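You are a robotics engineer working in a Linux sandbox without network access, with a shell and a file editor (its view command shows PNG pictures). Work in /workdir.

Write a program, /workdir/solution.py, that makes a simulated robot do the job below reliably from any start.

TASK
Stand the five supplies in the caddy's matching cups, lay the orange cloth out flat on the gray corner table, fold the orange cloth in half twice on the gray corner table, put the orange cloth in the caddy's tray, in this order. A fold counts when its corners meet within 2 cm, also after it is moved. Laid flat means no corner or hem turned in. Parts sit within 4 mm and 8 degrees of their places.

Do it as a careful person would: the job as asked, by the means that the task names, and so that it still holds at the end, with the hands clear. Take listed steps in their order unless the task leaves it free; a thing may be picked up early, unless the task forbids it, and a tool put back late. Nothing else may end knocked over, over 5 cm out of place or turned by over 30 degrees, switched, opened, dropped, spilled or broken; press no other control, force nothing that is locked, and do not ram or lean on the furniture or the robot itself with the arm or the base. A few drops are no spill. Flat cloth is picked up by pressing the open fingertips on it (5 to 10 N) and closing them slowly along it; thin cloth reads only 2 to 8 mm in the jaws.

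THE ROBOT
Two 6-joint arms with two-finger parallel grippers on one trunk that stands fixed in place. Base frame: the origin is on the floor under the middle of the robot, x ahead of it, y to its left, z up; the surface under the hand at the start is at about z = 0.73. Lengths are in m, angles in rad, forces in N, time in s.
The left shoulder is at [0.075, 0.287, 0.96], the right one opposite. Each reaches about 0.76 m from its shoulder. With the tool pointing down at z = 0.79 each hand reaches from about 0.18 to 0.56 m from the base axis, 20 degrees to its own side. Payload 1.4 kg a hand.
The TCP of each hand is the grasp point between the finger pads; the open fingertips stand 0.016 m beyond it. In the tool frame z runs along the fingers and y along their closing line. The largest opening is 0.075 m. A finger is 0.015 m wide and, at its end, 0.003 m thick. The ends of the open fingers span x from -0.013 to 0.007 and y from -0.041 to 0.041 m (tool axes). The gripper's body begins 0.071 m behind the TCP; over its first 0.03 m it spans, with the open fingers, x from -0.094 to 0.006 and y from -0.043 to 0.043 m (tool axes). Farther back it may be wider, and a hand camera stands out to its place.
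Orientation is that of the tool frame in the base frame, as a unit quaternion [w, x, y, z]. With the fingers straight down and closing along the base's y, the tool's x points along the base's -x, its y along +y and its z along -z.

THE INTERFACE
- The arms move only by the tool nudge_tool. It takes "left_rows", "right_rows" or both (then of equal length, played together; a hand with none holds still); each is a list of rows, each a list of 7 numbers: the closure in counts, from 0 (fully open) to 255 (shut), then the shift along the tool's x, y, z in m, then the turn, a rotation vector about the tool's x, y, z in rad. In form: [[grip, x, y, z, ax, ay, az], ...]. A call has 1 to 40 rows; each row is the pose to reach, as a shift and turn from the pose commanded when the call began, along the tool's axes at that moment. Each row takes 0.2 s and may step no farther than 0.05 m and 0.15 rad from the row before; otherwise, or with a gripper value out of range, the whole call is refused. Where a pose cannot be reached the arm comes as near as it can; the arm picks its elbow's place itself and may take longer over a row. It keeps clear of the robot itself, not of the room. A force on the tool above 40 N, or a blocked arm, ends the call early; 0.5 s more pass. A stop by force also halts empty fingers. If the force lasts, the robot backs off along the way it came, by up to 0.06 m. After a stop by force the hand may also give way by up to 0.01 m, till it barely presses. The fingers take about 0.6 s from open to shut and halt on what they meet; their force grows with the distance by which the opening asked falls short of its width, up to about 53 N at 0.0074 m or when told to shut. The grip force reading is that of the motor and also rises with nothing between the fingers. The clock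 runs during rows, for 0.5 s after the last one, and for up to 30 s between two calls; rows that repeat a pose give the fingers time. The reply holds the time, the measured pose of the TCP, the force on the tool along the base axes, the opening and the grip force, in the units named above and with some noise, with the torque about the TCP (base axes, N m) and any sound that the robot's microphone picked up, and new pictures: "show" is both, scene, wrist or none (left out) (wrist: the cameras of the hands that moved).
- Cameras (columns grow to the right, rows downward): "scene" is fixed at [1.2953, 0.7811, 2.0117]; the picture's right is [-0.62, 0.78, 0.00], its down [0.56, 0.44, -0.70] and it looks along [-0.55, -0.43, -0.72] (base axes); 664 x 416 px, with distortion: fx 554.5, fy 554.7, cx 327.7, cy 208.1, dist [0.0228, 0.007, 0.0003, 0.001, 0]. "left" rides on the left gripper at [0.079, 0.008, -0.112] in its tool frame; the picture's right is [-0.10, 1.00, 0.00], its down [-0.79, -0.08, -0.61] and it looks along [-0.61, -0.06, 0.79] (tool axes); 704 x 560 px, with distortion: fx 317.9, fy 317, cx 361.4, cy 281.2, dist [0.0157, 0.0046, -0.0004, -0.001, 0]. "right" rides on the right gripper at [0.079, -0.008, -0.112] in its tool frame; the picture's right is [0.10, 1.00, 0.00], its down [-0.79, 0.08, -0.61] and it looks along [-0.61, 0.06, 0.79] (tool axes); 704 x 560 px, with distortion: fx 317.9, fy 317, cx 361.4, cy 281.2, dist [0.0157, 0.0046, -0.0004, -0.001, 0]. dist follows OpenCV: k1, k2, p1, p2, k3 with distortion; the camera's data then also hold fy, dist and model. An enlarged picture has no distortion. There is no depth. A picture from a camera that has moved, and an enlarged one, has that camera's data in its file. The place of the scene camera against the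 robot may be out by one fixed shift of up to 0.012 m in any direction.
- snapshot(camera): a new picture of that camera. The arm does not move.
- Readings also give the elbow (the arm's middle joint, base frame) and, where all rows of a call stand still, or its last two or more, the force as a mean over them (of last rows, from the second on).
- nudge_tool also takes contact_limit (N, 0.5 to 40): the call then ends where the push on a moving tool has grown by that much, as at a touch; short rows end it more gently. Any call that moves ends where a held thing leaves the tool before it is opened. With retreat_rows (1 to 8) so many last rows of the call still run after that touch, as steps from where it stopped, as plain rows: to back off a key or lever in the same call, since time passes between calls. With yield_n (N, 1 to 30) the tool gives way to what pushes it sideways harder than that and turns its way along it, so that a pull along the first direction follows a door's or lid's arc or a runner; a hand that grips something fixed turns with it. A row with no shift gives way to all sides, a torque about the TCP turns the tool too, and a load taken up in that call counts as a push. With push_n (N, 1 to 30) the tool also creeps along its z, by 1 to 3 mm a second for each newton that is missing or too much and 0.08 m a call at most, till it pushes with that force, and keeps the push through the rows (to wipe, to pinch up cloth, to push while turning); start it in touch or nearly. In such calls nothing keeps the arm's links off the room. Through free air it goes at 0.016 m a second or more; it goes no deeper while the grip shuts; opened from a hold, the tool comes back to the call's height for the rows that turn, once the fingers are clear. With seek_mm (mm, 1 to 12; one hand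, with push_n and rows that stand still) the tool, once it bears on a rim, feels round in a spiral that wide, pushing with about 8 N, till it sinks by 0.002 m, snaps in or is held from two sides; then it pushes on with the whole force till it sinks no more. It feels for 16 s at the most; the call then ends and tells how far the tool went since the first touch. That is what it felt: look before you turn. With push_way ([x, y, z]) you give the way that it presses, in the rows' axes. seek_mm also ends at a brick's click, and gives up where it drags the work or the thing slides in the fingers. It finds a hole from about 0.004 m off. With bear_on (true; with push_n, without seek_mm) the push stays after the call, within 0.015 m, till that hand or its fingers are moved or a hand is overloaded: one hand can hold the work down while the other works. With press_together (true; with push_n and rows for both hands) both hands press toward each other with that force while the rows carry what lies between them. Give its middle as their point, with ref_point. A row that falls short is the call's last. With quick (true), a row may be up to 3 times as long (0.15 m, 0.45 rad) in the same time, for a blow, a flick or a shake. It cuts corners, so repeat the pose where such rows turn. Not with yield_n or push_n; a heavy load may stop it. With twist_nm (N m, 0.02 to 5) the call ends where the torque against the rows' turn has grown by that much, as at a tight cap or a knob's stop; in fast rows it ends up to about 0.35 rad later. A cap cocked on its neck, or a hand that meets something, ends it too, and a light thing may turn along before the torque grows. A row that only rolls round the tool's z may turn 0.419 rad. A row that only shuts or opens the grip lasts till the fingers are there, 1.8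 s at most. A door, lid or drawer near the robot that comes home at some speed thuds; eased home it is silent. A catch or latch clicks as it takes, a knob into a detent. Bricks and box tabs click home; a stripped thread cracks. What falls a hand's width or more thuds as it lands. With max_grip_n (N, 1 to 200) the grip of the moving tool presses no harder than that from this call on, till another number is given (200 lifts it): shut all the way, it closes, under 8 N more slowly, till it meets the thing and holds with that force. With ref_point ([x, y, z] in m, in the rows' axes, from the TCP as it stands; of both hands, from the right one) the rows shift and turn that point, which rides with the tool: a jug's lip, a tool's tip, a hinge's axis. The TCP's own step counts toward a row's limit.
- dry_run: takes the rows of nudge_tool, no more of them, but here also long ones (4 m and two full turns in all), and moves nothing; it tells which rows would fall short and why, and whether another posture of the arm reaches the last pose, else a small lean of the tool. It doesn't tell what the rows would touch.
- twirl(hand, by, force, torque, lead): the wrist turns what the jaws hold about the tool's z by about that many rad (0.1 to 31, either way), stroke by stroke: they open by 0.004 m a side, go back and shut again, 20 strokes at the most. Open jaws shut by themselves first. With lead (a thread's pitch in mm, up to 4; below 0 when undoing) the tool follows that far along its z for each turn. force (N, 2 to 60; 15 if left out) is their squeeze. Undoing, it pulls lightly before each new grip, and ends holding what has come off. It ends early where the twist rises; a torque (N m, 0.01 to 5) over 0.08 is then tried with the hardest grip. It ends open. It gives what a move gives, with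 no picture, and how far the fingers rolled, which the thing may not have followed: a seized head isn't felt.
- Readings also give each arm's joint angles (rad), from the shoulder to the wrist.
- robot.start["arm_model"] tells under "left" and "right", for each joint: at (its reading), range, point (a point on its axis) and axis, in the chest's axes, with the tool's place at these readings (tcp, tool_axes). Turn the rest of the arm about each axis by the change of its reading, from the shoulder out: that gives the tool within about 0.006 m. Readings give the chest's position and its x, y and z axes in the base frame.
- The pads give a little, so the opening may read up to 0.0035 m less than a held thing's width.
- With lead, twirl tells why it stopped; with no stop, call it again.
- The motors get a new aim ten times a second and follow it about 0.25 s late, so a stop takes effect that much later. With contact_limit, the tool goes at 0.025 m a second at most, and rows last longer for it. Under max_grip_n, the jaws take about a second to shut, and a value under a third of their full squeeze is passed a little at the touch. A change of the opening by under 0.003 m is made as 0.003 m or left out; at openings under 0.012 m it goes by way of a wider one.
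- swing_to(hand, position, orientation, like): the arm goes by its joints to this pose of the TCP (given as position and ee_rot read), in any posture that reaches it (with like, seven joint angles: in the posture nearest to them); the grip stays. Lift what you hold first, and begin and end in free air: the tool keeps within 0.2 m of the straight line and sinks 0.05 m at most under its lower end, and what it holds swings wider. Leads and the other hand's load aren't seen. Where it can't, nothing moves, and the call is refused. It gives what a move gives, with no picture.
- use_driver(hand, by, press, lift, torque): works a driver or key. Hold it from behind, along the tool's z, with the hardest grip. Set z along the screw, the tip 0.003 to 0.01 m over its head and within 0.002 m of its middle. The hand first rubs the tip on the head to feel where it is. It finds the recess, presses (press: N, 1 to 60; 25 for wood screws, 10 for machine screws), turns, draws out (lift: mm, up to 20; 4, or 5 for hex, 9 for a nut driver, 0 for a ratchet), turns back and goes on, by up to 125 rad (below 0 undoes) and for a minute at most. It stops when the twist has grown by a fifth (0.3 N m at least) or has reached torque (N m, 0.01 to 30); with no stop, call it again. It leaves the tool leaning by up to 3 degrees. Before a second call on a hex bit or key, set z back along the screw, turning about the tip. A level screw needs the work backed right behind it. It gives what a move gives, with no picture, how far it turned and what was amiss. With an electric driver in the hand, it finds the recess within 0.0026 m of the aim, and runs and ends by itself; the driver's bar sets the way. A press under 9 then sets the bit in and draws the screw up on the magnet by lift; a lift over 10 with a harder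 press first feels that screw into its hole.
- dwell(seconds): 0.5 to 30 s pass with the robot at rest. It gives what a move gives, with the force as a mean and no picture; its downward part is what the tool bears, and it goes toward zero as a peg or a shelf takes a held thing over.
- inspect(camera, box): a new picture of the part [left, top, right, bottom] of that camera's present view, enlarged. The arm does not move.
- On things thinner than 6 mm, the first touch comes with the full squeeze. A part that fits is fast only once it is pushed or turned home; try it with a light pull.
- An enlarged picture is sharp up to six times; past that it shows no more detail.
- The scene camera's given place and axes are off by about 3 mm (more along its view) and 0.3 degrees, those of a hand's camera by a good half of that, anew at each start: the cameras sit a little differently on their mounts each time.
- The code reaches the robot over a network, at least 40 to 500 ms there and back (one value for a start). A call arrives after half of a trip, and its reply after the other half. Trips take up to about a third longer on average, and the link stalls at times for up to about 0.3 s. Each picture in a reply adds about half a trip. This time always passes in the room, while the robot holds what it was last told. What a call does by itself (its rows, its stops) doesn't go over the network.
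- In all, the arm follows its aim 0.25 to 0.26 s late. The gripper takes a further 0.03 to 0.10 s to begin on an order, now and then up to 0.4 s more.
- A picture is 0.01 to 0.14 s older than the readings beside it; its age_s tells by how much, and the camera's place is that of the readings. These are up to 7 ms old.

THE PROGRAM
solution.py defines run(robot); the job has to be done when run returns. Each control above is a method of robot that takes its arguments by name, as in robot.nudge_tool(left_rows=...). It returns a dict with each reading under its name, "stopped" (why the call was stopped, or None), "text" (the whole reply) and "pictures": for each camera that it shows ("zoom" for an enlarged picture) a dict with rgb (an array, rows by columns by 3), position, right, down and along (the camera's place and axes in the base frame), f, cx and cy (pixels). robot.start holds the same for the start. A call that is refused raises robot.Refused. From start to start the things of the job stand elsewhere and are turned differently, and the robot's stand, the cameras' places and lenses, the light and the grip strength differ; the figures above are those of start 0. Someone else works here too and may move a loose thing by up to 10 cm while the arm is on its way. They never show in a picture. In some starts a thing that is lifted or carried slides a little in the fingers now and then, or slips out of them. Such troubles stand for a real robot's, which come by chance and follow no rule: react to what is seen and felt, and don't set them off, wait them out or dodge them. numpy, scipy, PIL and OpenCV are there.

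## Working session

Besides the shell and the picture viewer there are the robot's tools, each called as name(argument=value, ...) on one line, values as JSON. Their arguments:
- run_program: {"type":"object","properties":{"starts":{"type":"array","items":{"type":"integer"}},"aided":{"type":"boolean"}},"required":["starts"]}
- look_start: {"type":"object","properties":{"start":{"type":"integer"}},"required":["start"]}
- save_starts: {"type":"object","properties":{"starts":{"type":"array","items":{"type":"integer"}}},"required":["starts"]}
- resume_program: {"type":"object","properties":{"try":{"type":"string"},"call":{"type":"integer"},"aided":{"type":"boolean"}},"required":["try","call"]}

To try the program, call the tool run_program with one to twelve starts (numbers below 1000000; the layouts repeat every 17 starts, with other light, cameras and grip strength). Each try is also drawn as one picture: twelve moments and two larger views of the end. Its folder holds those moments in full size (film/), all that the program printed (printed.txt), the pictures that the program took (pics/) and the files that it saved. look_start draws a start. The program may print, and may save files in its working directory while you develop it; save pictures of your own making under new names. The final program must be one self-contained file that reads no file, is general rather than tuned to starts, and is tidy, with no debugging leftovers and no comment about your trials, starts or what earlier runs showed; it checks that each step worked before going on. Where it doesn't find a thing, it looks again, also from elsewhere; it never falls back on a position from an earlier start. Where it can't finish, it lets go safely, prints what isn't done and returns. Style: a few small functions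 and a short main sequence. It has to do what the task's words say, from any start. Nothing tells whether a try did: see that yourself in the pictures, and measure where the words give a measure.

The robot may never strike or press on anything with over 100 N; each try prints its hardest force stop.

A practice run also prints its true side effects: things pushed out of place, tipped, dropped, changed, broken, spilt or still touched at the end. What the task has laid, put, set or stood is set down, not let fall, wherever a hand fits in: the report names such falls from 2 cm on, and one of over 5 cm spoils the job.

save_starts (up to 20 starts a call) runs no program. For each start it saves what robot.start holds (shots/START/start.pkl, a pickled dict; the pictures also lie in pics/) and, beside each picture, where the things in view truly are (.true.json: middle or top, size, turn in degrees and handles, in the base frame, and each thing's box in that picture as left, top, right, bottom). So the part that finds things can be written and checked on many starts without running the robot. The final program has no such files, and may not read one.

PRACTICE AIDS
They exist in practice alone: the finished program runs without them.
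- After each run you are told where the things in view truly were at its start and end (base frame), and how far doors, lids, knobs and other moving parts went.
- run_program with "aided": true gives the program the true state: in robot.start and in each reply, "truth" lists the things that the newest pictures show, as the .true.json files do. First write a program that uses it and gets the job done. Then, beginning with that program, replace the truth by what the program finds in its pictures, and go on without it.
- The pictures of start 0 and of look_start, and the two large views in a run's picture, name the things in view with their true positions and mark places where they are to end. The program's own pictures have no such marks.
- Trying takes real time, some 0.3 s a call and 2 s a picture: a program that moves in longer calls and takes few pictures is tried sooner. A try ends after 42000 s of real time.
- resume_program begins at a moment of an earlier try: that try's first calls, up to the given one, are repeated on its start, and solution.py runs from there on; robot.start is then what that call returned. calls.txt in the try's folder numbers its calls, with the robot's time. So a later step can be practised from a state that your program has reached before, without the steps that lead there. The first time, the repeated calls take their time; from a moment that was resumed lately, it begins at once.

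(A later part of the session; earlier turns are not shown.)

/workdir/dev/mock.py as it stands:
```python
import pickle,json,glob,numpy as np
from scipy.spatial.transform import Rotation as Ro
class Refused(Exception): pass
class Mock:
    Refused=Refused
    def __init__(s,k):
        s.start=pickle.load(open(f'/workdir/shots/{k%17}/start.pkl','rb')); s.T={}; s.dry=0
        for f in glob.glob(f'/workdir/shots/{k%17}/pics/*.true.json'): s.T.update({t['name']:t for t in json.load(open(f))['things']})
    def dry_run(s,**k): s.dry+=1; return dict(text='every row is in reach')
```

```bash
cd /workdir; cat dev/base19.py dev/base21.py dev/exp21.py
```

```text
def show_cloth(rig,cloth,name): log(name,'sides',mm(cloth.sides),'mid',mm(cloth.middle[:2]),'yaw %.0f'%np.degrees(cloth.yaw))
_mv=Hold.move
def _m(self,stops,**k):
    st=_mv(self,stops,**k)
    if st: log('MOVE',st[:70])
    return st
Hold.move=_m
def place_cloth(rig,cloth,goal,yaw,within,name):
    for _ in range(2):
        if norm((cloth.middle-goal)[:2])<within and abs(cloth.yaw-yaw)<.17: break
        slide(rig,cloth,goal,yaw); cloth=see_cloth(rig,goal)
    return cloth
def corners(rig,name,c,rad=.15):
    t=tr(zoom(rig,c,rad,name),'orange cloth'); DBG['C']=np.array(t['own_corners']) if t else DBG['C']; DBG['top']=t and mm(t['top_z']-TABLE); return DBG['C']
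def pairs(rig,name,c):
    C=corners(rig,name,c,.17); log(name,[mm((C[i]-C[j])[:2]) for i,j in((1,2),(0,3))],'top',DBG['top']); return C
def show(rig,name,c,R=np.eye(3)):
    C=corners(rig,name,c,.11); m=C.mean(0); m[2]=TABLE; log(name,'=%d'%(1e3*max(norm(a-b) for a in C for b in C)),[mm((C[i]-m)@R) for i in(0,3,1,2)],'top',DBG['top']); return C
D=np.radians; YY=np.array([0,1.,0])
class Grip(Hold):
    stretch=0
    def carrying(s,middle,heading,height):
        half=(s.span/2+s.stretch)*way(heading); return s.poses((middle-half,middle+half),heading,height,1.2)
    def pinch(s,opening,force,turns=((0,1),)):
        rig=s.rig; above=lambda h,I=(0,1):{s.arms[i]:tip_at(s.spots[i],s.axes[i],h) for i in I}; go=lambda hs,I,**k:rig.move({s.arms[i]:[above(h)[s.arms[i]] for h in hs] for i in I},**k)
        for I in turns:
            arms=[s.arms[i] for i in I]
            for i in I: s.arms[i].opening=opening[i]
            go((.035,.016),I,step=.02); rig.settle(above(.012,I),.0025,4)
            if len(I)==1: rig.look(arms[0])
            note=[go((0,),I,step=.004) or '']
            for _ in range(4):
                rig.press(arms,force); note.append([round(a.push) for a in arms])
                if not _: note.append([mm(fingertip(s.arms[i].pose)-level(s.spots[i],TABLE)) for i in I])
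                r=rig.set_fingers(arms,0,1,max_grip_n=25); note.append(m1([a.width for a in arms]))
                if not r['stopped']: rig.press(arms,-force); break
                note.append('STOP')
                for a in arms: a.opening=max(a.width-.004,0)
            rig.set_fingers(arms,0,2,max_grip_n=200); log(' pinch',*note,m1([a.width for a in arms]))
        s.spots=[fingertip(a.pose) for a in s.arms]; s.span=norm((s.spots[0]-s.spots[-1])[:2]); s.room=Room(rig,.025); go((.03,),(0,1),step=.012)
    def pitched(s,middle,height,angles,heading=np.pi/2):
        half=(s.span/2+s.stretch)*way(heading); s.got=[]; out=[]
        for arm,point,axes,angle in zip(s.arms,(middle-half,middle+half),s.axes,angles):
            for less in np.arange(1,-.01,-.05):
                pose=tip_at(point,arm.leaned(tip_at(point,turn(less*angle*YY)@axes,height))[1],height); x,_,z=pose[0]+pose[1]@CAMERA
                if arm.reaches(pose,.08) and s.room.gap(pose)>.004 and (x>.205 or z>.89): break
            else: log('no pose',arm.side,mm(point),mm(height)); raise Failed('pitched')
            out.append(pose); s.got.append(round(np.degrees(turn_of(pose[1]@axes.T)[1])))
        return out
    def lay(s,end,heading,onward,run_up,floor,length,roll=0):
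        rig=s.rig; middle,start,hang=np.mean(s.spots,0),end-(length+run_up)*onward,length+.033+8*floor
        at=(lambda p,H,h,t:s.pitched(p,h,[t*roll]*2,H)) if roll else (lambda p,H,h,t:s.carrying(p,H,h))
        stops=[s.carrying(middle,s.heading,h) for h in(hang/2,hang)]+[s.carrying(middle+t*(start-middle),s.heading+t*(heading-s.heading),hang) for t in(.25,.5,.75,1,1)]
        down=[at(end-t*length*onward,heading,floor+.012+t*(length-.024),r) for t,r in((1,0),(.57,.2),(.14,.8),(0,1))]
        s.move(stops,step=.025); s.onward=onward
        s.move(down,step=.015); rig.settle(dict(zip(s.arms,at(end,heading,floor+(.009 if roll else .005),1))),.004,1); s.ends=[fingertip(a.pose) for a in s.arms]
    def let_go(s,opening,slip):
        rig=s.rig; now=[a.pose for a in s.arms]; rig.set_fingers(s.arms,opening,3)
        if slip: s.move([[a.leaned((p+slip*s.onward+.002*UP,ax)) for a,(p,ax) in zip(s.arms,now)]],step=.005)
        rig.set_fingers(s.arms,.028,2); s.move([[a.leaned((a.pose[0]-.03*a.pose[1][:,2]+up*UP,a.pose[1])) for a in s.arms] for up in(.003,.06)],step=.015); park(rig,*s.arms)
def drape(rig,cloth,inset,end,roll,slip):
    C=cloth.corners; ahead=unit(C[1]-C[0]+C[2]-C[3]); v=np.cross(UP,ahead); a=(C[0]+C[1])/2; b=(C[2]+C[3])/2
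    h=Grip(rig,(rig.right,rig.left),[a+.012*v,b-inset*v],heading_of(v)); h.stretch=-.0005; h.approach()
    for i,arm in enumerate(h.arms):
        view=rig.look(arm); pair,out=((C[3],C[2]),v) if i else((C[0],C[1]),-v); e=[corner_in(view,c,unit(out+k*ahead)) for c,k in zip(pair,(-1,1))]
        if e[0] is not None and e[1] is not None: h.spots[i]=(e[0]+e[1])/2-(.012,inset)[i]*out
        h.spots[i]=h.spots[i]-.001*ahead
    T0=corners(rig,'flat',cloth.middle,.2); h.pinch((.04,.04),8); [rig.look(a) for a in h.arms]; T=corners(rig,'drawn',cloth.middle,.2); log(' drawn',mm((T-T0)[[1,2,0,3]]@ahead))
    h.lay(end,np.pi/2,way(0),.04,0,.147,roll); log(' rolled',h.got); h.let_go(*slip); pairs(rig,'fold1',end-[.07,0,0]); return h
def turned(rig,cloth,goal,spin):
    slide(rig,cloth,goal,spin); return see_cloth(rig,goal)
def to_strip(rig,x,inset,roll,slip):
    for s in rig.supplies: s.done=True
    cloth=see_cloth(rig,[.5,.33]); y0=np.clip(caddy_left(rig)+.085,.09,.155)
    cloth=place_cloth(rig,cloth,np.array([.41,y0+.14,TABLE]),0,.035,'slid'); park(rig,rig.left)
    drape(rig,cloth,inset,np.array([.41,y0+.135,TABLE]),roll,slip)
    cloth=see_cloth(rig,[.35,y0+.135]); show_cloth(rig,cloth,'one'); goal=np.array([x,y0+.077,TABLE]); cloth=turned(rig,cloth,goal,-np.pi/2)
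    if cloth.sides[0]<.2: raise Failed('not turned')
    cloth=place_cloth(rig,cloth,goal,0,.025,'slid'); park(rig,rig.left); return cloth,y0
def from_above(rig,arm,point,heading):
    visit(rig,arm,(look_at(point,heading,tilt,.27,.25) for tilt in(.05,.2,.35,.5,.65))); return rig.look(arm)
def mv(rig,paths,**k):
    st=rig.move(paths,**k)
    if st: log('MOVE',st[:90])
def ends(rig,cloth,depth,loop):
    C=cloth.corners; ex=unit(C[1]-C[0]+C[2]-C[3]); ey=np.cross(UP,ex); T=corners(rig,'before',C[3],.1); rig.left.opening=0
    e=corner_in(from_above(rig,rig.left,C[3],heading_of(ex)-D(45)),C[3],-unit(ex-ey)); note=[e is not None and mm((e-C[3])[:2])]; e=C[3] if e is None else e
    note+=[[mm((t-e)[:2]) for t in T[[0,3,1,2]] if norm(t-e)<.08],'width',mm((e-C[0])@ey)]; f=C[0]+ey*np.clip((e-C[0])@ey-.152,-.004,.012)
    rig.move({rig.left:[rig.left.leaned(tip_at(e+[0,.07,0],hand_axes(heading_of(ex)-D(55),.7),.16))]})
    h=Grip(rig,(rig.right,rig.left),[f+loop*(ex+ey),e+depth*(ex-ey)],heading_of(ey)); h.styles=[(D(55)-np.pi/2,.75),(-D(45)-np.pi/2,.75)]; h.stretch=-.0015; h.approach()
    log(' seen',*note); h.pinch((.056,.055),8); h.depth=depth; return h
def flip(rig,h,short,release):
    A,B=[1,2],[0,3]; C=corners(rig,'up',h.spots[1],.12); f=fingertip(rig.left.pose); log('up',[mm(C[i]-f) for i in A],'span',mm(h.span)); [rig.look(a) for a in h.arms]
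    mid=np.mean(h.spots,0); at=lambda m,z,t:h.pitched(m,z,(t*D(60),t*D(65))); X=lambda x:np.array([x,mid[1],TABLE]); h.onward=way(0)
    h.move([at(X(mid[0]),.08,.2),at(X(.28),.13,.3),at(X(.255),.15,.45),at(X(.255),.15,.45),at(X(.30),.135,.6)],step=.02)
    C=corners(rig,'apex',X(.4),.15); b=C[B].mean(0); [rig.look(a) for a in h.arms]; end=level(b,TABLE)-[h.depth+short,h.depth+h.span/2+h.stretch,0]
    h.move([at(end-[.095,0,0],.105,.85),at(end-[.045,0,0],.06,1),at(end-[.012,0,0],.025,1)],step=.015); rig.settle(dict(zip(h.arms,at(end,.016,1))),.003,3); h.move([at(end,.012,1)],step=.005)
    C=corners(rig,'down',b,.1); log('down',h.got,'B',mm(b[:2]),'A',[mm(C[i]-b) for i in A],'B',[mm((C[i]-b)[:2]) for i in B])
    h.let_go(*release); return end-[.05,0,0]
def near_edge(cloth):
    ahead=way(cloth.yaw); aside=np.cross(UP,ahead); u,v=(cloth.points-cloth.middle)@ahead,(cloth.points-cloth.middle)@aside; bins=np.arange(-.05,.051,.01)
    slope,offset=np.polyfit(bins,[u[abs(v-b)<.003].min() for b in bins],1); near=u-offset-slope*v<.025
    return [cloth.middle+(offset+slope*e)*ahead+e*aside for e in(v[near].min(),v[near].max())]
def sense(arm): return -np.sign(arm.shoulder[1])
def jaw_axes(arm,yaw,slope,swing=.61):
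    s=sense(arm); return turn(yaw*UP)@turn([0,slope,0])@turn(s*swing*UP)@np.array([[0,0,1],[-s,0,0],[0,-s,0]])
def jaw_tip(arm,opening): return np.array([.005,sense(arm)*(opening/2+.003),FINGERTIP])
def tip_of(arm): return arm.pose[0]+arm.pose[1]@jaw_tip(arm,arm.width)
def jaw_at(room,arm,point,height,yaw,slope,opening):
    for swing,more in itertools.product((.61,.52,.7,.43),[0]+sorted(np.arange(.55,1.65,.07)-slope,key=abs)):
        axes=jaw_axes(arm,yaw,slope+more,swing); pose=level(point,TABLE+height)-axes@jaw_tip(arm,opening),axes; x,_,z=(pose[0]+np.array([CAMERA,[0,0,-.15]])@axes.T).T
        if ((x>.205)|(z>.9)).all() and room.gap(raised(pose,.003))>0 and arm.reaches(pose,.05): DBG['g'+arm.side[0]]=round(np.degrees(slope+more)); return pose
    log('no jaw pose',arm.side,mm(point[:2]),mm(height),round(np.degrees(yaw))); raise Failed('jaw')
class Clamp:
    OPEN=.05
    def __init__(s,rig,cloth,slope,depth,inset,grip,press,tag):
        s.rig,s.slope,s.depth,s.grip,s.press,s.tag=rig,slope,depth,grip,press,tag; R,L=s.arms=rig.right,rig.left; r,l=near_edge(cloth); aside=unit(l-r); s.yaw=heading_of(aside)-np.pi/2; s.ahead=way(s.yaw); s.room=Room(rig,s.OPEN)
        log(' nose',mm(r[:2]),mm(l[:2]),'len',mm(((cloth.points-r)@s.ahead).max())); s.C0=corners(rig,tag+'0',cloth.middle,.12)
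        pin=stance(s.room,L,l-.04*aside+.075*s.ahead,s.yaw-np.pi/2,.6,.006); L.opening=.03
        mv(rig,{L:L.route(raised(pin,.03),TABLE+.14)},step=.045); rig.settle({L:raised(pin,.008)},.004,2); mv(rig,{L:[pin]},step=.004); rig.press([L],4)
        s.scoop(R,r+inset*aside,True); rig.press([L],-4); mv(rig,{L:[raised(L.pose,.025),raised(L.pose,.06)]},step=.02)
        s.scoop(L,l-inset*aside,False); s.room=Room(rig,.02); tips=[tip_of(a) for a in s.arms]; s.mid=np.mean(tips,0); s.span=norm((tips[1]-tips[0])[:2]); s.yaw=heading_of(tips[1]-tips[0])-np.pi/2; s.twist=heading_of(s.ahead)-s.yaw
    def scoop(s,arm,nose,first):
        rig=s.rig; at=lambda d,h,w=s.OPEN:jaw_at(s.room,arm,nose+d*s.ahead,h,s.yaw,s.slope,w); arm.opening=s.OPEN; other=rig.left if first else rig.right
        mv(rig,{arm:arm.route(at(-.03,.04),TABLE+.16) if first else [at(-.03,.06),at(-.03,.04)]},step=.04); rig.settle({arm:at(-.02,.007)},.003,3); rig.look(arm); mv(rig,{arm:[at(-.018,0)]},step=.004)
        if s.press: opts=dict(push_n=s.press,push_way=(-UP@arm.pose[1]).tolist()); rig.play({arm:[arm.reading]*3},**opts)
        else: opts={}; rig.press([arm],2.5)
        h=tip_of(arm)[2]-TABLE; mv(rig,{arm:[at(s.depth,h)]},step=.005,**opts); t=tip_of(arm); f=round(arm.push); rig.look(arm); first and rig.look(other); C=corners(rig,s.tag+'in',nose,.07)
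        if not s.press: rig.press([arm],-2.5)
        d=(t-nose)@s.ahead; rig.play({arm:arm.readings_for([at(d+k*.0006,h+.002*k,w) for k,w in enumerate((.05,.042,.034,.026,.018),1)])},.018); r=rig.set_fingers([arm],0,1,max_grip_n=s.grip); rig.set_fingers([arm],0,2)
        rig.look(arm); corners(rig,s.tag+'shut',nose,.07); log(' scoop',arm.side[0],DBG['g'+arm.side[0]],'h',mm(h),'tip',mm(t-level(nose,TABLE)),f,'moved',mm((C-s.C0).mean(0)[:2]),'w',m1(arm.width),mm(tip_of(arm)-level(nose,TABLE)),r['stopped'] and 'STOP' or '')
    def poses(s,mid,height,yaw,slope,opening=.004):
        return [jaw_at(s.room,a,mid-sense(a)*(s.span/2-.0005)*way(yaw+np.pi/2),height,yaw+s.twist,slope,opening) for a in s.arms]
    def move(s,stops,**k): mv(s.rig,dict(zip(s.arms,map(list,zip(*stops)))),**k)
    def lay(s,nose,yaw,floor,run_up,steep,last):
        rig=s.rig; ahead=way(yaw); length=.151-s.depth; end=nose+s.depth*ahead; start=end+(length+run_up)*ahead; hang=length+.03+8*floor
        s.move([s.poses(s.mid+.03*s.ahead,hang/2,s.yaw,(s.slope+steep)/2),s.poses(s.mid+.06*s.ahead,hang,s.yaw,steep)]+[s.poses(s.mid+.06*s.ahead+t*(start-s.mid-.06*s.ahead),hang,s.yaw+t*(yaw-s.yaw),steep) for t in(.25,.5,.75,1,1)],step=.02)
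        C=corners(rig,s.tag+'hang',level(start,TABLE+.08),.14); log(' hang',DBG['gr'],DBG['gl'],m1([a.width for a in s.arms]),[mm((c-tip_of(rig.left))@turn(yaw*UP)) for c in C[[0,3,1,2]]]); [rig.look(a) for a in s.arms]
        s.move([s.poses(end+t*length*ahead,floor+.012+t*(length-.024),yaw,last+t*(steep-last)) for t in(1,.57,.14,0)],step=.015); rig.settle(dict(zip(s.arms,s.poses(end,floor+.006,yaw,last))),.004,1)
        show(rig,s.tag+'held',nose+.075*ahead,turn(yaw*UP)); s.out=-ahead; log(' laid',DBG['gr'],DBG['gl'])
    def let_go(s,rise):
        rig=s.rig; now=[(tip_of(a),a.pose[1]) for a in s.arms]; at=lambda d,w:[(p+d*(s.out+rise*UP)-ax@jaw_tip(a,w),ax) for a,(p,ax) in zip(s.arms,now)]
        rig.play({a:a.readings_for([at(0,w)[i] for w in(.014,.024,.034)]) for i,a in enumerate(s.arms)},.034); s.move([at(.03,.034)],step=.005)
        s.move([[a.leaned((a.pose[0]+.008*s.out+up*UP,a.pose[1])) for a in s.arms] for up in(.02,.13)],step=.03); s.move([[a.leaned((level(a.pose[0],.93)+[.03,-.05*sense(a),0],hand_axes(sense(a)*.9,.4))) for a in s.arms]],step=.04); park(rig,*s.arms)
def scoop_spot(rig,y,slope):
    room=Room(rig,.05)
    for dy,x in sorted(itertools.product(np.arange(0,.17,.02),(.505,.48,.53,.455)),key=lambda o:o[0]+.5*abs(o[1]-.505)):
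        goal=np.array([x,y+dy,TABLE])
        with contextlib.suppress(Failed):
            if all(norm(jaw_at(room,a,goal+turn(.1*UP)@[u,-sense(a)*v,0],0,.1+w,slope,.05)[1]-jaw_axes(a,.1+w,slope)).max()<.08 for a in rig.arms for u in(-.11,-.04) for v in(.04,.07) for w in(0,)): log('spot',mm(goal[:2]),mm(dy)); return goal
    log('no spot'); return np.array([.505,y,TABLE])
def run_cloth(robot,k):
    rig=begin(robot); depth,loop=((.011,.012),(.014,.014))[k%2]; short,release=((0,(.013,.035)),(0,(.018,.025)),(-.004,(.022,.02)))[k%3]
    slope,deep=((35,.024),(42,.024),(35,.03))[k//4]; grip=(200,15)[k//2%2]; press=(2,0)[k//3%2]; steep=(70,45)[k//6]
    log('depth',mm(depth),'short',mm(short),mm(release),'| slope',slope,'deep',mm(deep),'grip',grip,'press',press,'steep',steep)
    cloth,y0=to_strip(rig,.485,.021,.65,(.016,.02)); h=ends(rig,cloth,depth,loop); c=flip(rig,h,short,release); show(rig,'fold2',c)
    cloth=see_cloth(rig,c); show_cloth(rig,cloth,'packet'); goal=scoop_spot(rig,y0+.085,D(slope)); o,a=rig.caddy
    for tag in 'ab':
        cloth=place_cloth(rig,cloth,goal,.1,.03,''); c=Clamp(rig,cloth,D(slope),deep,.02,grip,press,tag)
        if tag=='a': n=np.array([.385,goal[1]-.007,TABLE]); c.lay(n,.1,0,.03,D(steep),D(slope+5)); c.let_go(.15); show(rig,'relaid',n+[.075,0,0]); cloth=see_cloth(rig,goal)
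        else: w=heading_of(a[:,1]); w=min(w,max(.03,w-.2)); c.lay(o+a@[0,-.035,0]-.07*way(w),w,FLOOR,.015,D(steep),D(58)); c.let_go(.6); show(rig,'tray',o+a@[0,-.035,0])
def run(robot):
    DBG['cap']=480
    try: run_cloth(robot,START//17)
    except (TimeUp,Failed) as e: print('ended',repr(e))
```

```bash
cd /workdir; cat dev/dbg.py dev/sup.py dev/x11.py dev/sim.py; cat src/c_plan.py
```

```text
# ---- dev helpers
import os,pickle,time
np.set_printoptions(suppress=True,precision=3,linewidth=200)
START=int(os.getcwd().split('start')[-1]) if 'start' in os.getcwd() else 0
DBG=dict(n=0)
def tr(r,name): return next((t for t in r.get('truth',[]) if t['name']==name),None)
def zoom(rig,c,rad,name):
    robot=rig.robot
    if 's' not in DBG: DBG['s']=robot.start['pictures']['scene'] if 'scene' in robot.start.get('pictures',{}) else robot.snapshot(camera='scene')['pictures']['scene']
    p=DBG['s']; d=np.array(c)-p['position']; z=d@p['along']; u=np.array([p['f']*(d@p['right'])/z+p['cx'],p['f']*(d@p['down'])/z+p['cy']]); w=rad*p['f']/z
    H,W=p['rgb'].shape[:2]; u=np.clip(u,[w*1.3,w*.82],[W-1-w*1.3,H-1-w*.82])
    r=robot.inspect(camera='scene',box=[int(b) for b in(u[0]-w*1.3,u[1]-w*.82,u[0]+w*1.3,u[1]+w*.82)])
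    DBG['n']+=1; cv2.imwrite('z%02d_%s.jpg'%(DBG['n'],name),r['pictures']['zoom']['rgb'][...,::-1]); return r
def keep(view,name):
    DBG['n']+=1; cv2.imwrite('z%02d_%s.jpg'%(DBG['n'],name),view.rgb[...,::-1])
def gaps(r):
    t=tr(r,'orange cloth')
    if not t: return None
    C=np.array(t['own_corners']); return [int(1e3*norm(C[i]-C[j])) for i,j in((0,1),(2,3),(1,2),(0,3),(0,2),(1,3))]
_call=Rig.play
def _logged(self,tracks,opening=None,**k):
    r=_call(self,tracks,opening,**k); k.update({a.side+'_rows':t for a,t in tracks.items()}); DBG['c']=DBG.get('c',0)+1; DBG['r']=r
    opts={a:(len(b) if a.endswith('rows') else np.round(b,2).tolist() if isinstance(b,list) else b) for a,b in k.items()}
    extra={a:b for a,b in r.items() if not a.startswith(('left','right','chest','stopped in')) and a not in('t','text','truth','pictures','stopped')}
    with open('trace.txt','a') as f:
        print(DBG['c'],r['t'],opts,*[f"| {a.side[0]} {a.pose[0]} q{a.q.round(2)} w{a.width} F{r[a.side+'_wrist_force']}" for a in self.arms if a.side+'_rows' in k],[l for l in r['text'].split('\n') if not l.startswith(('left_','right_','chest','t:','truth')) and 'png' not in l and 'joints allow' not in l and l] or '',file=f)
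    #with open('texts.txt','a') as f: print(DBG['c'],[l for l in r['text'].split('\n') if not l.startswith(('left_','right_','chest','t:','truth'))],'\n',file=f)
    if r['t']>DBG.get('cap',400): raise TimeUp()
    return r
class TimeUp(Exception): pass
Rig.play=_logged
def dump(view,tag,**k):
    d={a:b for a,b in view.__dict__.items() if a not in('maps','free','whole','rgb','arm')}
    with open('views.pkl','ab') as f: pickle.dump(dict(tag=tag,t=DBG['r']['t'],view=d|dict(arm=view.arm.__dict__),jpg=cv2.imencode('.jpg',view.rgb,[cv2.IMWRITE_JPEG_QUALITY,95])[1],whole=cv2.imencode('.png',view.whole)[1],truth=DBG['r'].get('truth'),**k),f)
NAMES=dict(white='alcohol bottle',purple='glue stick',yellow='grease jar',red='needle tube',blue='oil bottle')
mm=lambda v:np.round(np.array(v)*1e3).astype(int).tolist()
m1=lambda v:np.round(np.array(v)*1e3,1).tolist()
def log(*a):
    with open('log.txt','a') as f: print('%.0f'%DBG['r']['t'],*[str(x).replace(', ',',') for x in a],file=f)
def wrap(name,show,owner=None):
    f=getattr(owner,name) if owner else globals()[name]
    def g(*a,**k):
        r=f(*a,**k); log(name,show(r,*a,**k)); return r
    setattr(owner,name,g) if owner else globals().__setitem__(name,g)
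_look=Rig.look
def _l(self,arm):
    v=_look(self,arm); DBG['v']=v; DBG.setdefault('T',{}).update({t['name']:t for t in DBG['r'].get('truth') or []})
    dump(v,'look',state=self.state.copy(),cov=self.cov.copy(),done=[s.done for s in self.supplies],arms=[dict(a.__dict__) for a in self.arms]); return v
Rig.look=_l
_allows=Rig.allows
def _a(self,paths):
    rows={arm.side+'_rows':arm.rows(arm.readings_for(poses)) for arm,poses in paths.items()}
    try: t=self.robot.dry_run(**rows)['text']
    except self.robot.Refused as e: t='fall short refused '+str(e)
    if 'fall short' in t:
        with open('dry.txt','a') as f: print(DBG['r']['t'],[(a.side,len(p),p[-1][0]) for a,p in paths.items()],t[:130].replace('\n',' '),file=f)
    return 'fall short' not in t
Rig.allows=_a

def _reg(r,rig,s,held0,**k):
    held,c=r; place=in_room(twisted(rig.right.pose,c),held); t=DBG['T'].get(s.name); k=DBG['T'].get('green caddy'); o=''
    if t and k:
        C=(level(k['centre'],TABLE),turn(np.radians(k['yaw'])*UP)); o=f"err{mm(place[:3]-s.in_cup(rig.caddy)[:3]-(t['centre']-s.in_cup(C)[:3]))} tilt {np.degrees(np.arccos(place[5])):.0f}/{t['tilt']}"
    return f"{s.colour} held{mm(held[:3])} {np.degrees(np.arctan2(-held[3],-held[5])):.0f} corr{mm(c[:3])} off{mm(place[:3]-s.half*place[3:]-s.in_cup(rig.caddy)[:3]+s.half*UP)} m{DBG['m']} {o}"
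_fit=Supply.fit
def _f(self,*a): r=_fit(self,*a); DBG['m']=r[1].round(1).tolist(); return r
Supply.fit=_f
_steer=Landing.steer
def _s(self,*shifts): _steer(self,*shifts); DBG.setdefault('st',[]).append(('W' if len(shifts[0])==2 else '')+','.join(map(str,mm(self.off)))+'/%.0f'%self.arm.push)
Landing.steer=_s
wrap('aim',lambda r,l,h:(len(DBG.get('st',[])),DBG.pop('st',[0])[-1:]),Landing); wrap('enter',lambda r,l:(bool(r),' '.join(DBG.pop('st',[]))),Landing); wrap('rest',lambda r,l:' '.join(DBG.pop('st',[])),Landing)
wrap('regard',_reg); wrap('take',lambda r,rig,s,g,o:(s.colour,r is not None and mm(r[:3]),rig.right.width)); wrap('put',lambda r,rig,s,h,g,*a:(s.colour,g,bool(s.done)))
wrap('survey',lambda r,rig,*a:[(s.colour,s.place is not None and int(s.place[5]>.9)) for s in rig.supplies if not s.done]); wrap('check_cups',lambda r,rig:[bool(s.done) for s in rig.supplies])
def begin(robot):
    rig=Rig(robot); rig.set_fingers(rig.arms,0); park(rig,*rig.arms)
    for arm in rig.arms: calibrate(rig,arm); park(rig,arm)
    return rig
def run_supplies(robot):
    rig=begin(robot)
    try: stand_supplies(rig)
    except Failed as e: print(e)
    park(rig,rig.right)
import sys; sys.path.insert(0,'/workdir/dev')
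from sim import *
from scipy.optimize import linprog
from scipy.spatial import ConvexHull
def depth(A,B):
    E=np.r_[ConvexHull(A).equations,ConvexHull(B).equations]; r=linprog([0,0,0,1],A_ub=np.c_[E[:,:3],-np.ones(len(E))],b_ub=-E[:,3],bounds=[(None,None)]*4); return 2*r.x[3]
for k in map(int,sys.argv[1:]):
    M,S=setup(k); G=[]; Z=.732; mv=M.mv
    def m(rig,paths,**kw):
        for i in range(len(list(paths.values())[0])):
            mv(rig,{a:[p[i]] for a,p in paths.items()},**kw); a,b=[x.shapes() for x in rig.arms]
            if M.norm(rig.left.pose[0]-rig.right.pose[0])<.25: G.append((*min((round(1e3*depth(p,q)),i,j) for i,p in enumerate(a) for j,q in enumerate(b) if min(i,j)>1),round(S.r["t"])))
    M.mv=m
    def c(rig,name,c,rad=0):
        M.DBG['top']=0; y0,y1=S.poly[:,1].min(),S.poly[:,1].max()
        if name=='apex': S.poly=np.array([[.295,y0,Z],[.45,y0,Z],[.45,y1,Z],[.295,y1,Z]])
        return np.array([[.45,y1,Z]]*4)
    M.corners=c; M.run(S); L=open('log.txt').read().split('\n'); print(k%17,round(S.r['t']),L[-2].split()[1],S.short[:2],[g for g in G if g[0]<8],*[' '.join(l.split()[1:4]) for l in L if any(w in l for w in('spot','scoop','hang',' laid '))],[l for l in L if 'no ' in l or 'MOVE' in l],flush=True)
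"""Kinematic stand-in for the robot: ideal moves, flat drawing of the cloth."""
import sys,os,pickle,numpy as np,cv2; sys.path.insert(0,'/workdir/dev')
from mock import Mock
from scipy.spatial.transform import Rotation as Ro
class Sim(Mock):
    def __init__(s,k,M):
        super().__init__(k); s.M=M; s.r={a:b for a,b in s.start.items() if a!='pictures'}; s.arms={d:M.Arm(d,s.start,np.zeros(12)) for d in('left','right')}
        s.mount={d:(s.start['pictures'][d],a.reading) for d,a in s.arms.items()}; s.poly=np.array(s.T['orange cloth']['own_corners']); s.poly[:,2]=.732; s.short=[]
    def nudge_tool(s,show=None,**k):
        M=s.M; pics={}
        for d,a in s.arms.items():
            if d+'_rows' not in k: continue
            p,R=a.reading; rows=np.array(k[d+'_rows']); st=np.diff(np.r_[np.zeros((1,6)),rows[:,1:]],axis=0); assert len(rows)<=40 and M.norm(st[:,:3]).max()<.0501
            for row in rows:
                pose=p+R@row[1:4],R@M.turn(row[4:]); q=a.solve(pose,a.q,0)
                if q is None: s.short.append((d,pose[0].round(3).tolist(),round(s.r['t']))); q=a.solve(pose,None,0)
                if q is not None: a.q=q
            a.reading=pose; x,y,z,w=Ro.from_matrix(pose[1]).as_quat(); J=np.zeros(7); J[a.JOINTS]=a.q
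            s.r.update({d+'_position':pose[0],d+'_ee_rot':[w,x,y,z],d+'_joint angles':J,d+'_width':max(.002,.075*(1-row[0]/255))}); a.read(s.r)
            if show:
                c,(p0,R0)=s.mount[d]; W=lambda pose:pose[1]@R0.T; pic=dict(c,position=pose[0]+W(pose)@(c['position']-p0),**{n:W(pose)@c[n] for n in('right','down','along')}); pic.pop('dist',0)
                t=a.pose; H,Wd=c['rgb'].shape[:2]; u,v=np.meshgrid(np.arange(Wd),np.arange(H)); ray=(pic['along']+((u-c['cx'])/c['f'])[...,None]*pic['right']+((v-c['cy'])/c['f'])[...,None]*pic['down'])@(W(t)@W(pose).T).T
                e=t[0]+W(t)@(c['position']-p0); G=e+ray*((.732-e[2])/np.minimum(ray[...,2:],-.01)); sg=np.array([np.cross(b-a_,G-a_)[...,2] for a_,b in zip(s.poly,np.roll(s.poly,-1,0))])
                im=np.full((H,Wd,3),150,np.uint8); im[(sg>0).all(0)|(sg<0).all(0)]=(240,130,30); pic['rgb']=im; pics[d]=pic
        s.r['t']+=.5+.2*len(rows); return dict(s.r,stopped=None,text='',pictures=pics,truth=[])
    def snapshot(s,camera): return dict(truth=[dict(name='orange cloth',own_corners=s.poly,lies_open=1,top_z=.73)],pictures=s.start['pictures'])
    def inspect(s,**k): return dict(truth=s.snapshot(0)['truth'],pictures=dict(zoom=dict(rgb=np.zeros((4,4,3),np.uint8))))
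def setup(k):
    os.makedirs(f'/tmp/sim_start{k}',exist_ok=True); os.chdir(f'/tmp/sim_start{k}'); os.system('rm -f *'); import importlib.util as I
    sp=I.spec_from_file_location('sol','/workdir/solution.py'); M=I.module_from_spec(sp); sp.loader.exec_module(M); S=Sim(k,M); M.dump=lambda *a,**k:0
    def begin(robot):
        rig=M.Rig(robot); g=S.T['green caddy']; rig.state[:3]=*g['centre'][:2],np.radians(g['yaw']); rig.set_fingers(rig.arms,0); M.park(rig,*rig.arms); return rig
    M.begin=begin; slide=M.slide; drape=M.drape
    def t(rig,cloth,goal,yaw): slide(rig,cloth,goal,yaw); S.poly=M.level(goal,.732)+(S.poly-S.poly.mean(0))@M.turn((yaw-cloth.yaw)*M.UP).T
    def rect(r,l,v): S.poly=np.array([r,l,l+v,r+v]); S.poly[:,2]=.732
    def d(rig,cloth,*a):
        h=drape(rig,cloth,*a); mid=np.mean(h.ends,0); w=cloth.sides[1]/2; rect(mid+[-.14,-w,0],mid+[-.14,w,0],np.array([.145,0,0])); return h
    def fan(rig,name,c):
        M.log(name); o,a=rig.caddy
        return (o+a@[.065,-.095,0],M.unit(a@[1,-1,0])) if name in('tray','last') else (S.poly[0]*1,M.unit(np.array([-1.,-1,0])))
    M.fan=fan; M.slide=t; M.drape=d; M.Rig.press=lambda *a:None
    return M,S
if __name__=='__main__':
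    for k in map(int,sys.argv[1:]):
        M,S=setup(k); M.run(S); L=open('log.txt').read().split('\n')[:-1]; print(k,k%17,L[-1].split()[1],'t',round(S.r['t']),'short',S.short[:1],len(S.short),[l[4:] for l in L if 'None' in l or 'no tray' in l],flush=True)


# ---------------------------------------------------------------- planning the grips

def in_hand(pose, place):
    return np.r_[(place[:3] - pose[0]) @ pose[1], place[3:] @ pose[1]]


def in_room(pose, held):
    return np.r_[pose[0] + pose[1] @ held[:3], pose[1] @ held[3:]]


def holding(place, held, spin):
    """The hand's pose when a supply that sits at `held` in the tool frame is at `place`, spun so far about its axis."""
    axes = body_axes(place) @ turn(spin * UP) @ frame_of(held[3:], [0, 1, 0]).T
    return place[:3] - axes @ held[:3], axes


def holdings(place, held):
    """The ways to hold it there: all round if it stands, else from above."""
    if place[5] > .9:
        return [holding(place, held, spin) for spin in np.arange(24) * np.pi / 12]
    return [min((holding(place, held, spin) for spin in (0, np.pi)), key=lambda pose: pose[1][2, 2])]


class Room:
    """What stands on the table, for a hand with the given opening to keep clear of."""

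    def __init__(self, rig, opening, besides=None):
        (origin, axes), (x, y) = rig.caddy, PLATE
        corners = np.array([(-x, -y), (x, -y), (x, TRAY_END), (-x, TRAY_END), (-x, -y), (-x, CUP_ROW), (x, CUP_ROW)])
        walls = np.concatenate([np.linspace(corners[k], corners[k + 1], 30) for k in (0, 1, 2, 3, 5)])
        self.supplies = [s.surface(s.in_cup(rig.caddy) if s.done else s.place) for s in rig.supplies
                         if s is not besides and (s.done or s.place is not None)]
        self.points = np.concatenate([rig.soft, origin + np.c_[walls, np.full(len(walls), RIM - .004)] @ axes.T, *self.supplies])
        self.give = .02 * (np.arange(len(self.points)) < len(rig.soft))
        parts = hand_parts(opening)
        self.faces = [np.unique(ConvexHull(part).equations.round(5), axis=0) for part in parts]
        self.corners = np.concatenate(parts[2:])

    def gap(self, pose):
        """The least gap between the hand and the table or anything on it."""
        p, axes = pose
        near = norm(self.points - p) < .25
        local = np.c_[(self.points[near] - p) @ axes, np.ones(near.sum())].T
        gaps = [((faces @ local).max(0) + self.give[near]).min(initial=1) for faces in self.faces]
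        return min(*gaps, p[2] + (self.corners @ axes[2]).min() - TABLE - .008)


class Planner:
    """Chooses how the right hand takes one supply and where it sets it down, clear of everything else."""

    def __init__(self, rig, supply):
        self.rig, self.supply, self.opening = rig, supply, 2 * supply.radius + .016
        self.room, (origin, axes) = Room(rig, self.opening, supply), rig.caddy
        spots = origin + np.array([(0, -.035, 0), (-.04, -.045, 0), (.04, -.045, 0), (0, 0, 0), (0, -.07, 0)]) @ axes.T
        self.spots = [spot for spot in spots if all(norm((other - spot)[:, :2]).min() > .06 for other in self.room.supplies)]

    def cost(self, pose):
        p, axes = pose
        reach = [norm((point - self.rig.right.shoulder)[:2]) for point in (p, p - .2 * axes[:, 2])]
        if reach[1] > max(.44, reach[0] + .02):  # the wrist would swing out over unseen ground
            return np.inf
        roll = 1 - axes[:2, 0] @ unit((self.rig.right.shoulder - p)[:2])
        return (max(0, .012 - self.room.gap(pose)) / .004) ** 2 + 6 * (1 + axes[2, 2]) + .3 * roll + 3 * apart((p, self.rig.right.pose[1]), pose)

    def cheapest(self, options, limit):
        """Of options that are tuples of poses, the cheapest one under the limit that the arm can reach."""
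        arm = self.rig.right
        for cost, poses in sorted(((sum(map(self.cost, poses)), poses) for poses in options), key=lambda o: o[0]):
            if cost >= limit:
                break
            if all(arm.reaches(raised(pose, up)) for pose in poses for up in (.035, 0)):
                if all(self.rig.allows({arm: arm.route(pose, TRANSIT)}) for pose in poses):
                    return cost, poses[0]
        return np.inf, None

    def grips(self, place, angle, along):
        """Poses that grip the supply `along` its axis from its middle, with the fingers at this angle to it."""
        axis = np.array([-np.sin(angle), 0, -np.cos(angle)])
        return [raised(pose, .005 * (place[5] <= .9)) for pose in holdings(place, np.r_[-along * axis, axis])]

    def releases(self, goal, held):
        supply, floor = self.supply, TABLE + FLOOR
        if goal == 'cup':
            return [(pose,) for pose in holdings(supply.in_cup(self.rig.caddy), held)]
        if goal == 'stand':
            return [(pose,) for spot in self.spots for pose in holdings(supply.resting(spot, z=floor), held)]
        places = [supply.resting(spot, heading, floor) for spot in self.spots for heading in np.arange(12) * np.pi / 6]
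        return [(*holdings(place, held), *self.grips(place, -.8, supply.grip)) for place in places]

    def plan(self):
        """Cost, grip and goal: straight to the cup, else stood in the tray, else laid there the right way round."""
        supply, best = self.supply, (np.inf, None, None)
        if supply.place[5] > .9:
            upright = [(angle, supply.grip) for angle in (0, .15, .3, .45, -.2, .6, .75)]
            stages = ('cup', upright, 0), ('stand', upright, 10)
        else:
            across = [(side * np.pi / 2 + tilt, along) for tilt in (0, .25, -.25, .5) for side in (1, -1) for along in (0, .015, -.015)]
            stages = ('stand', [(angle, supply.grip) for angle in (-.8, -.72, -.88)], 0), ('lay', across, 8)
        for goal, choices, detour in stages:
            for angle, along in choices:
                limit = min(best[0], 60) - detour
                taking, grip = self.cheapest(zip(self.grips(supply.place, angle, along)), limit)
                if grip:
                    leaving, release = self.cheapest(self.releases(goal, in_hand(grip, supply.place)), limit - taking)
                    if release:
                        best = taking + leaving + detour, grip, goal
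        return best
```

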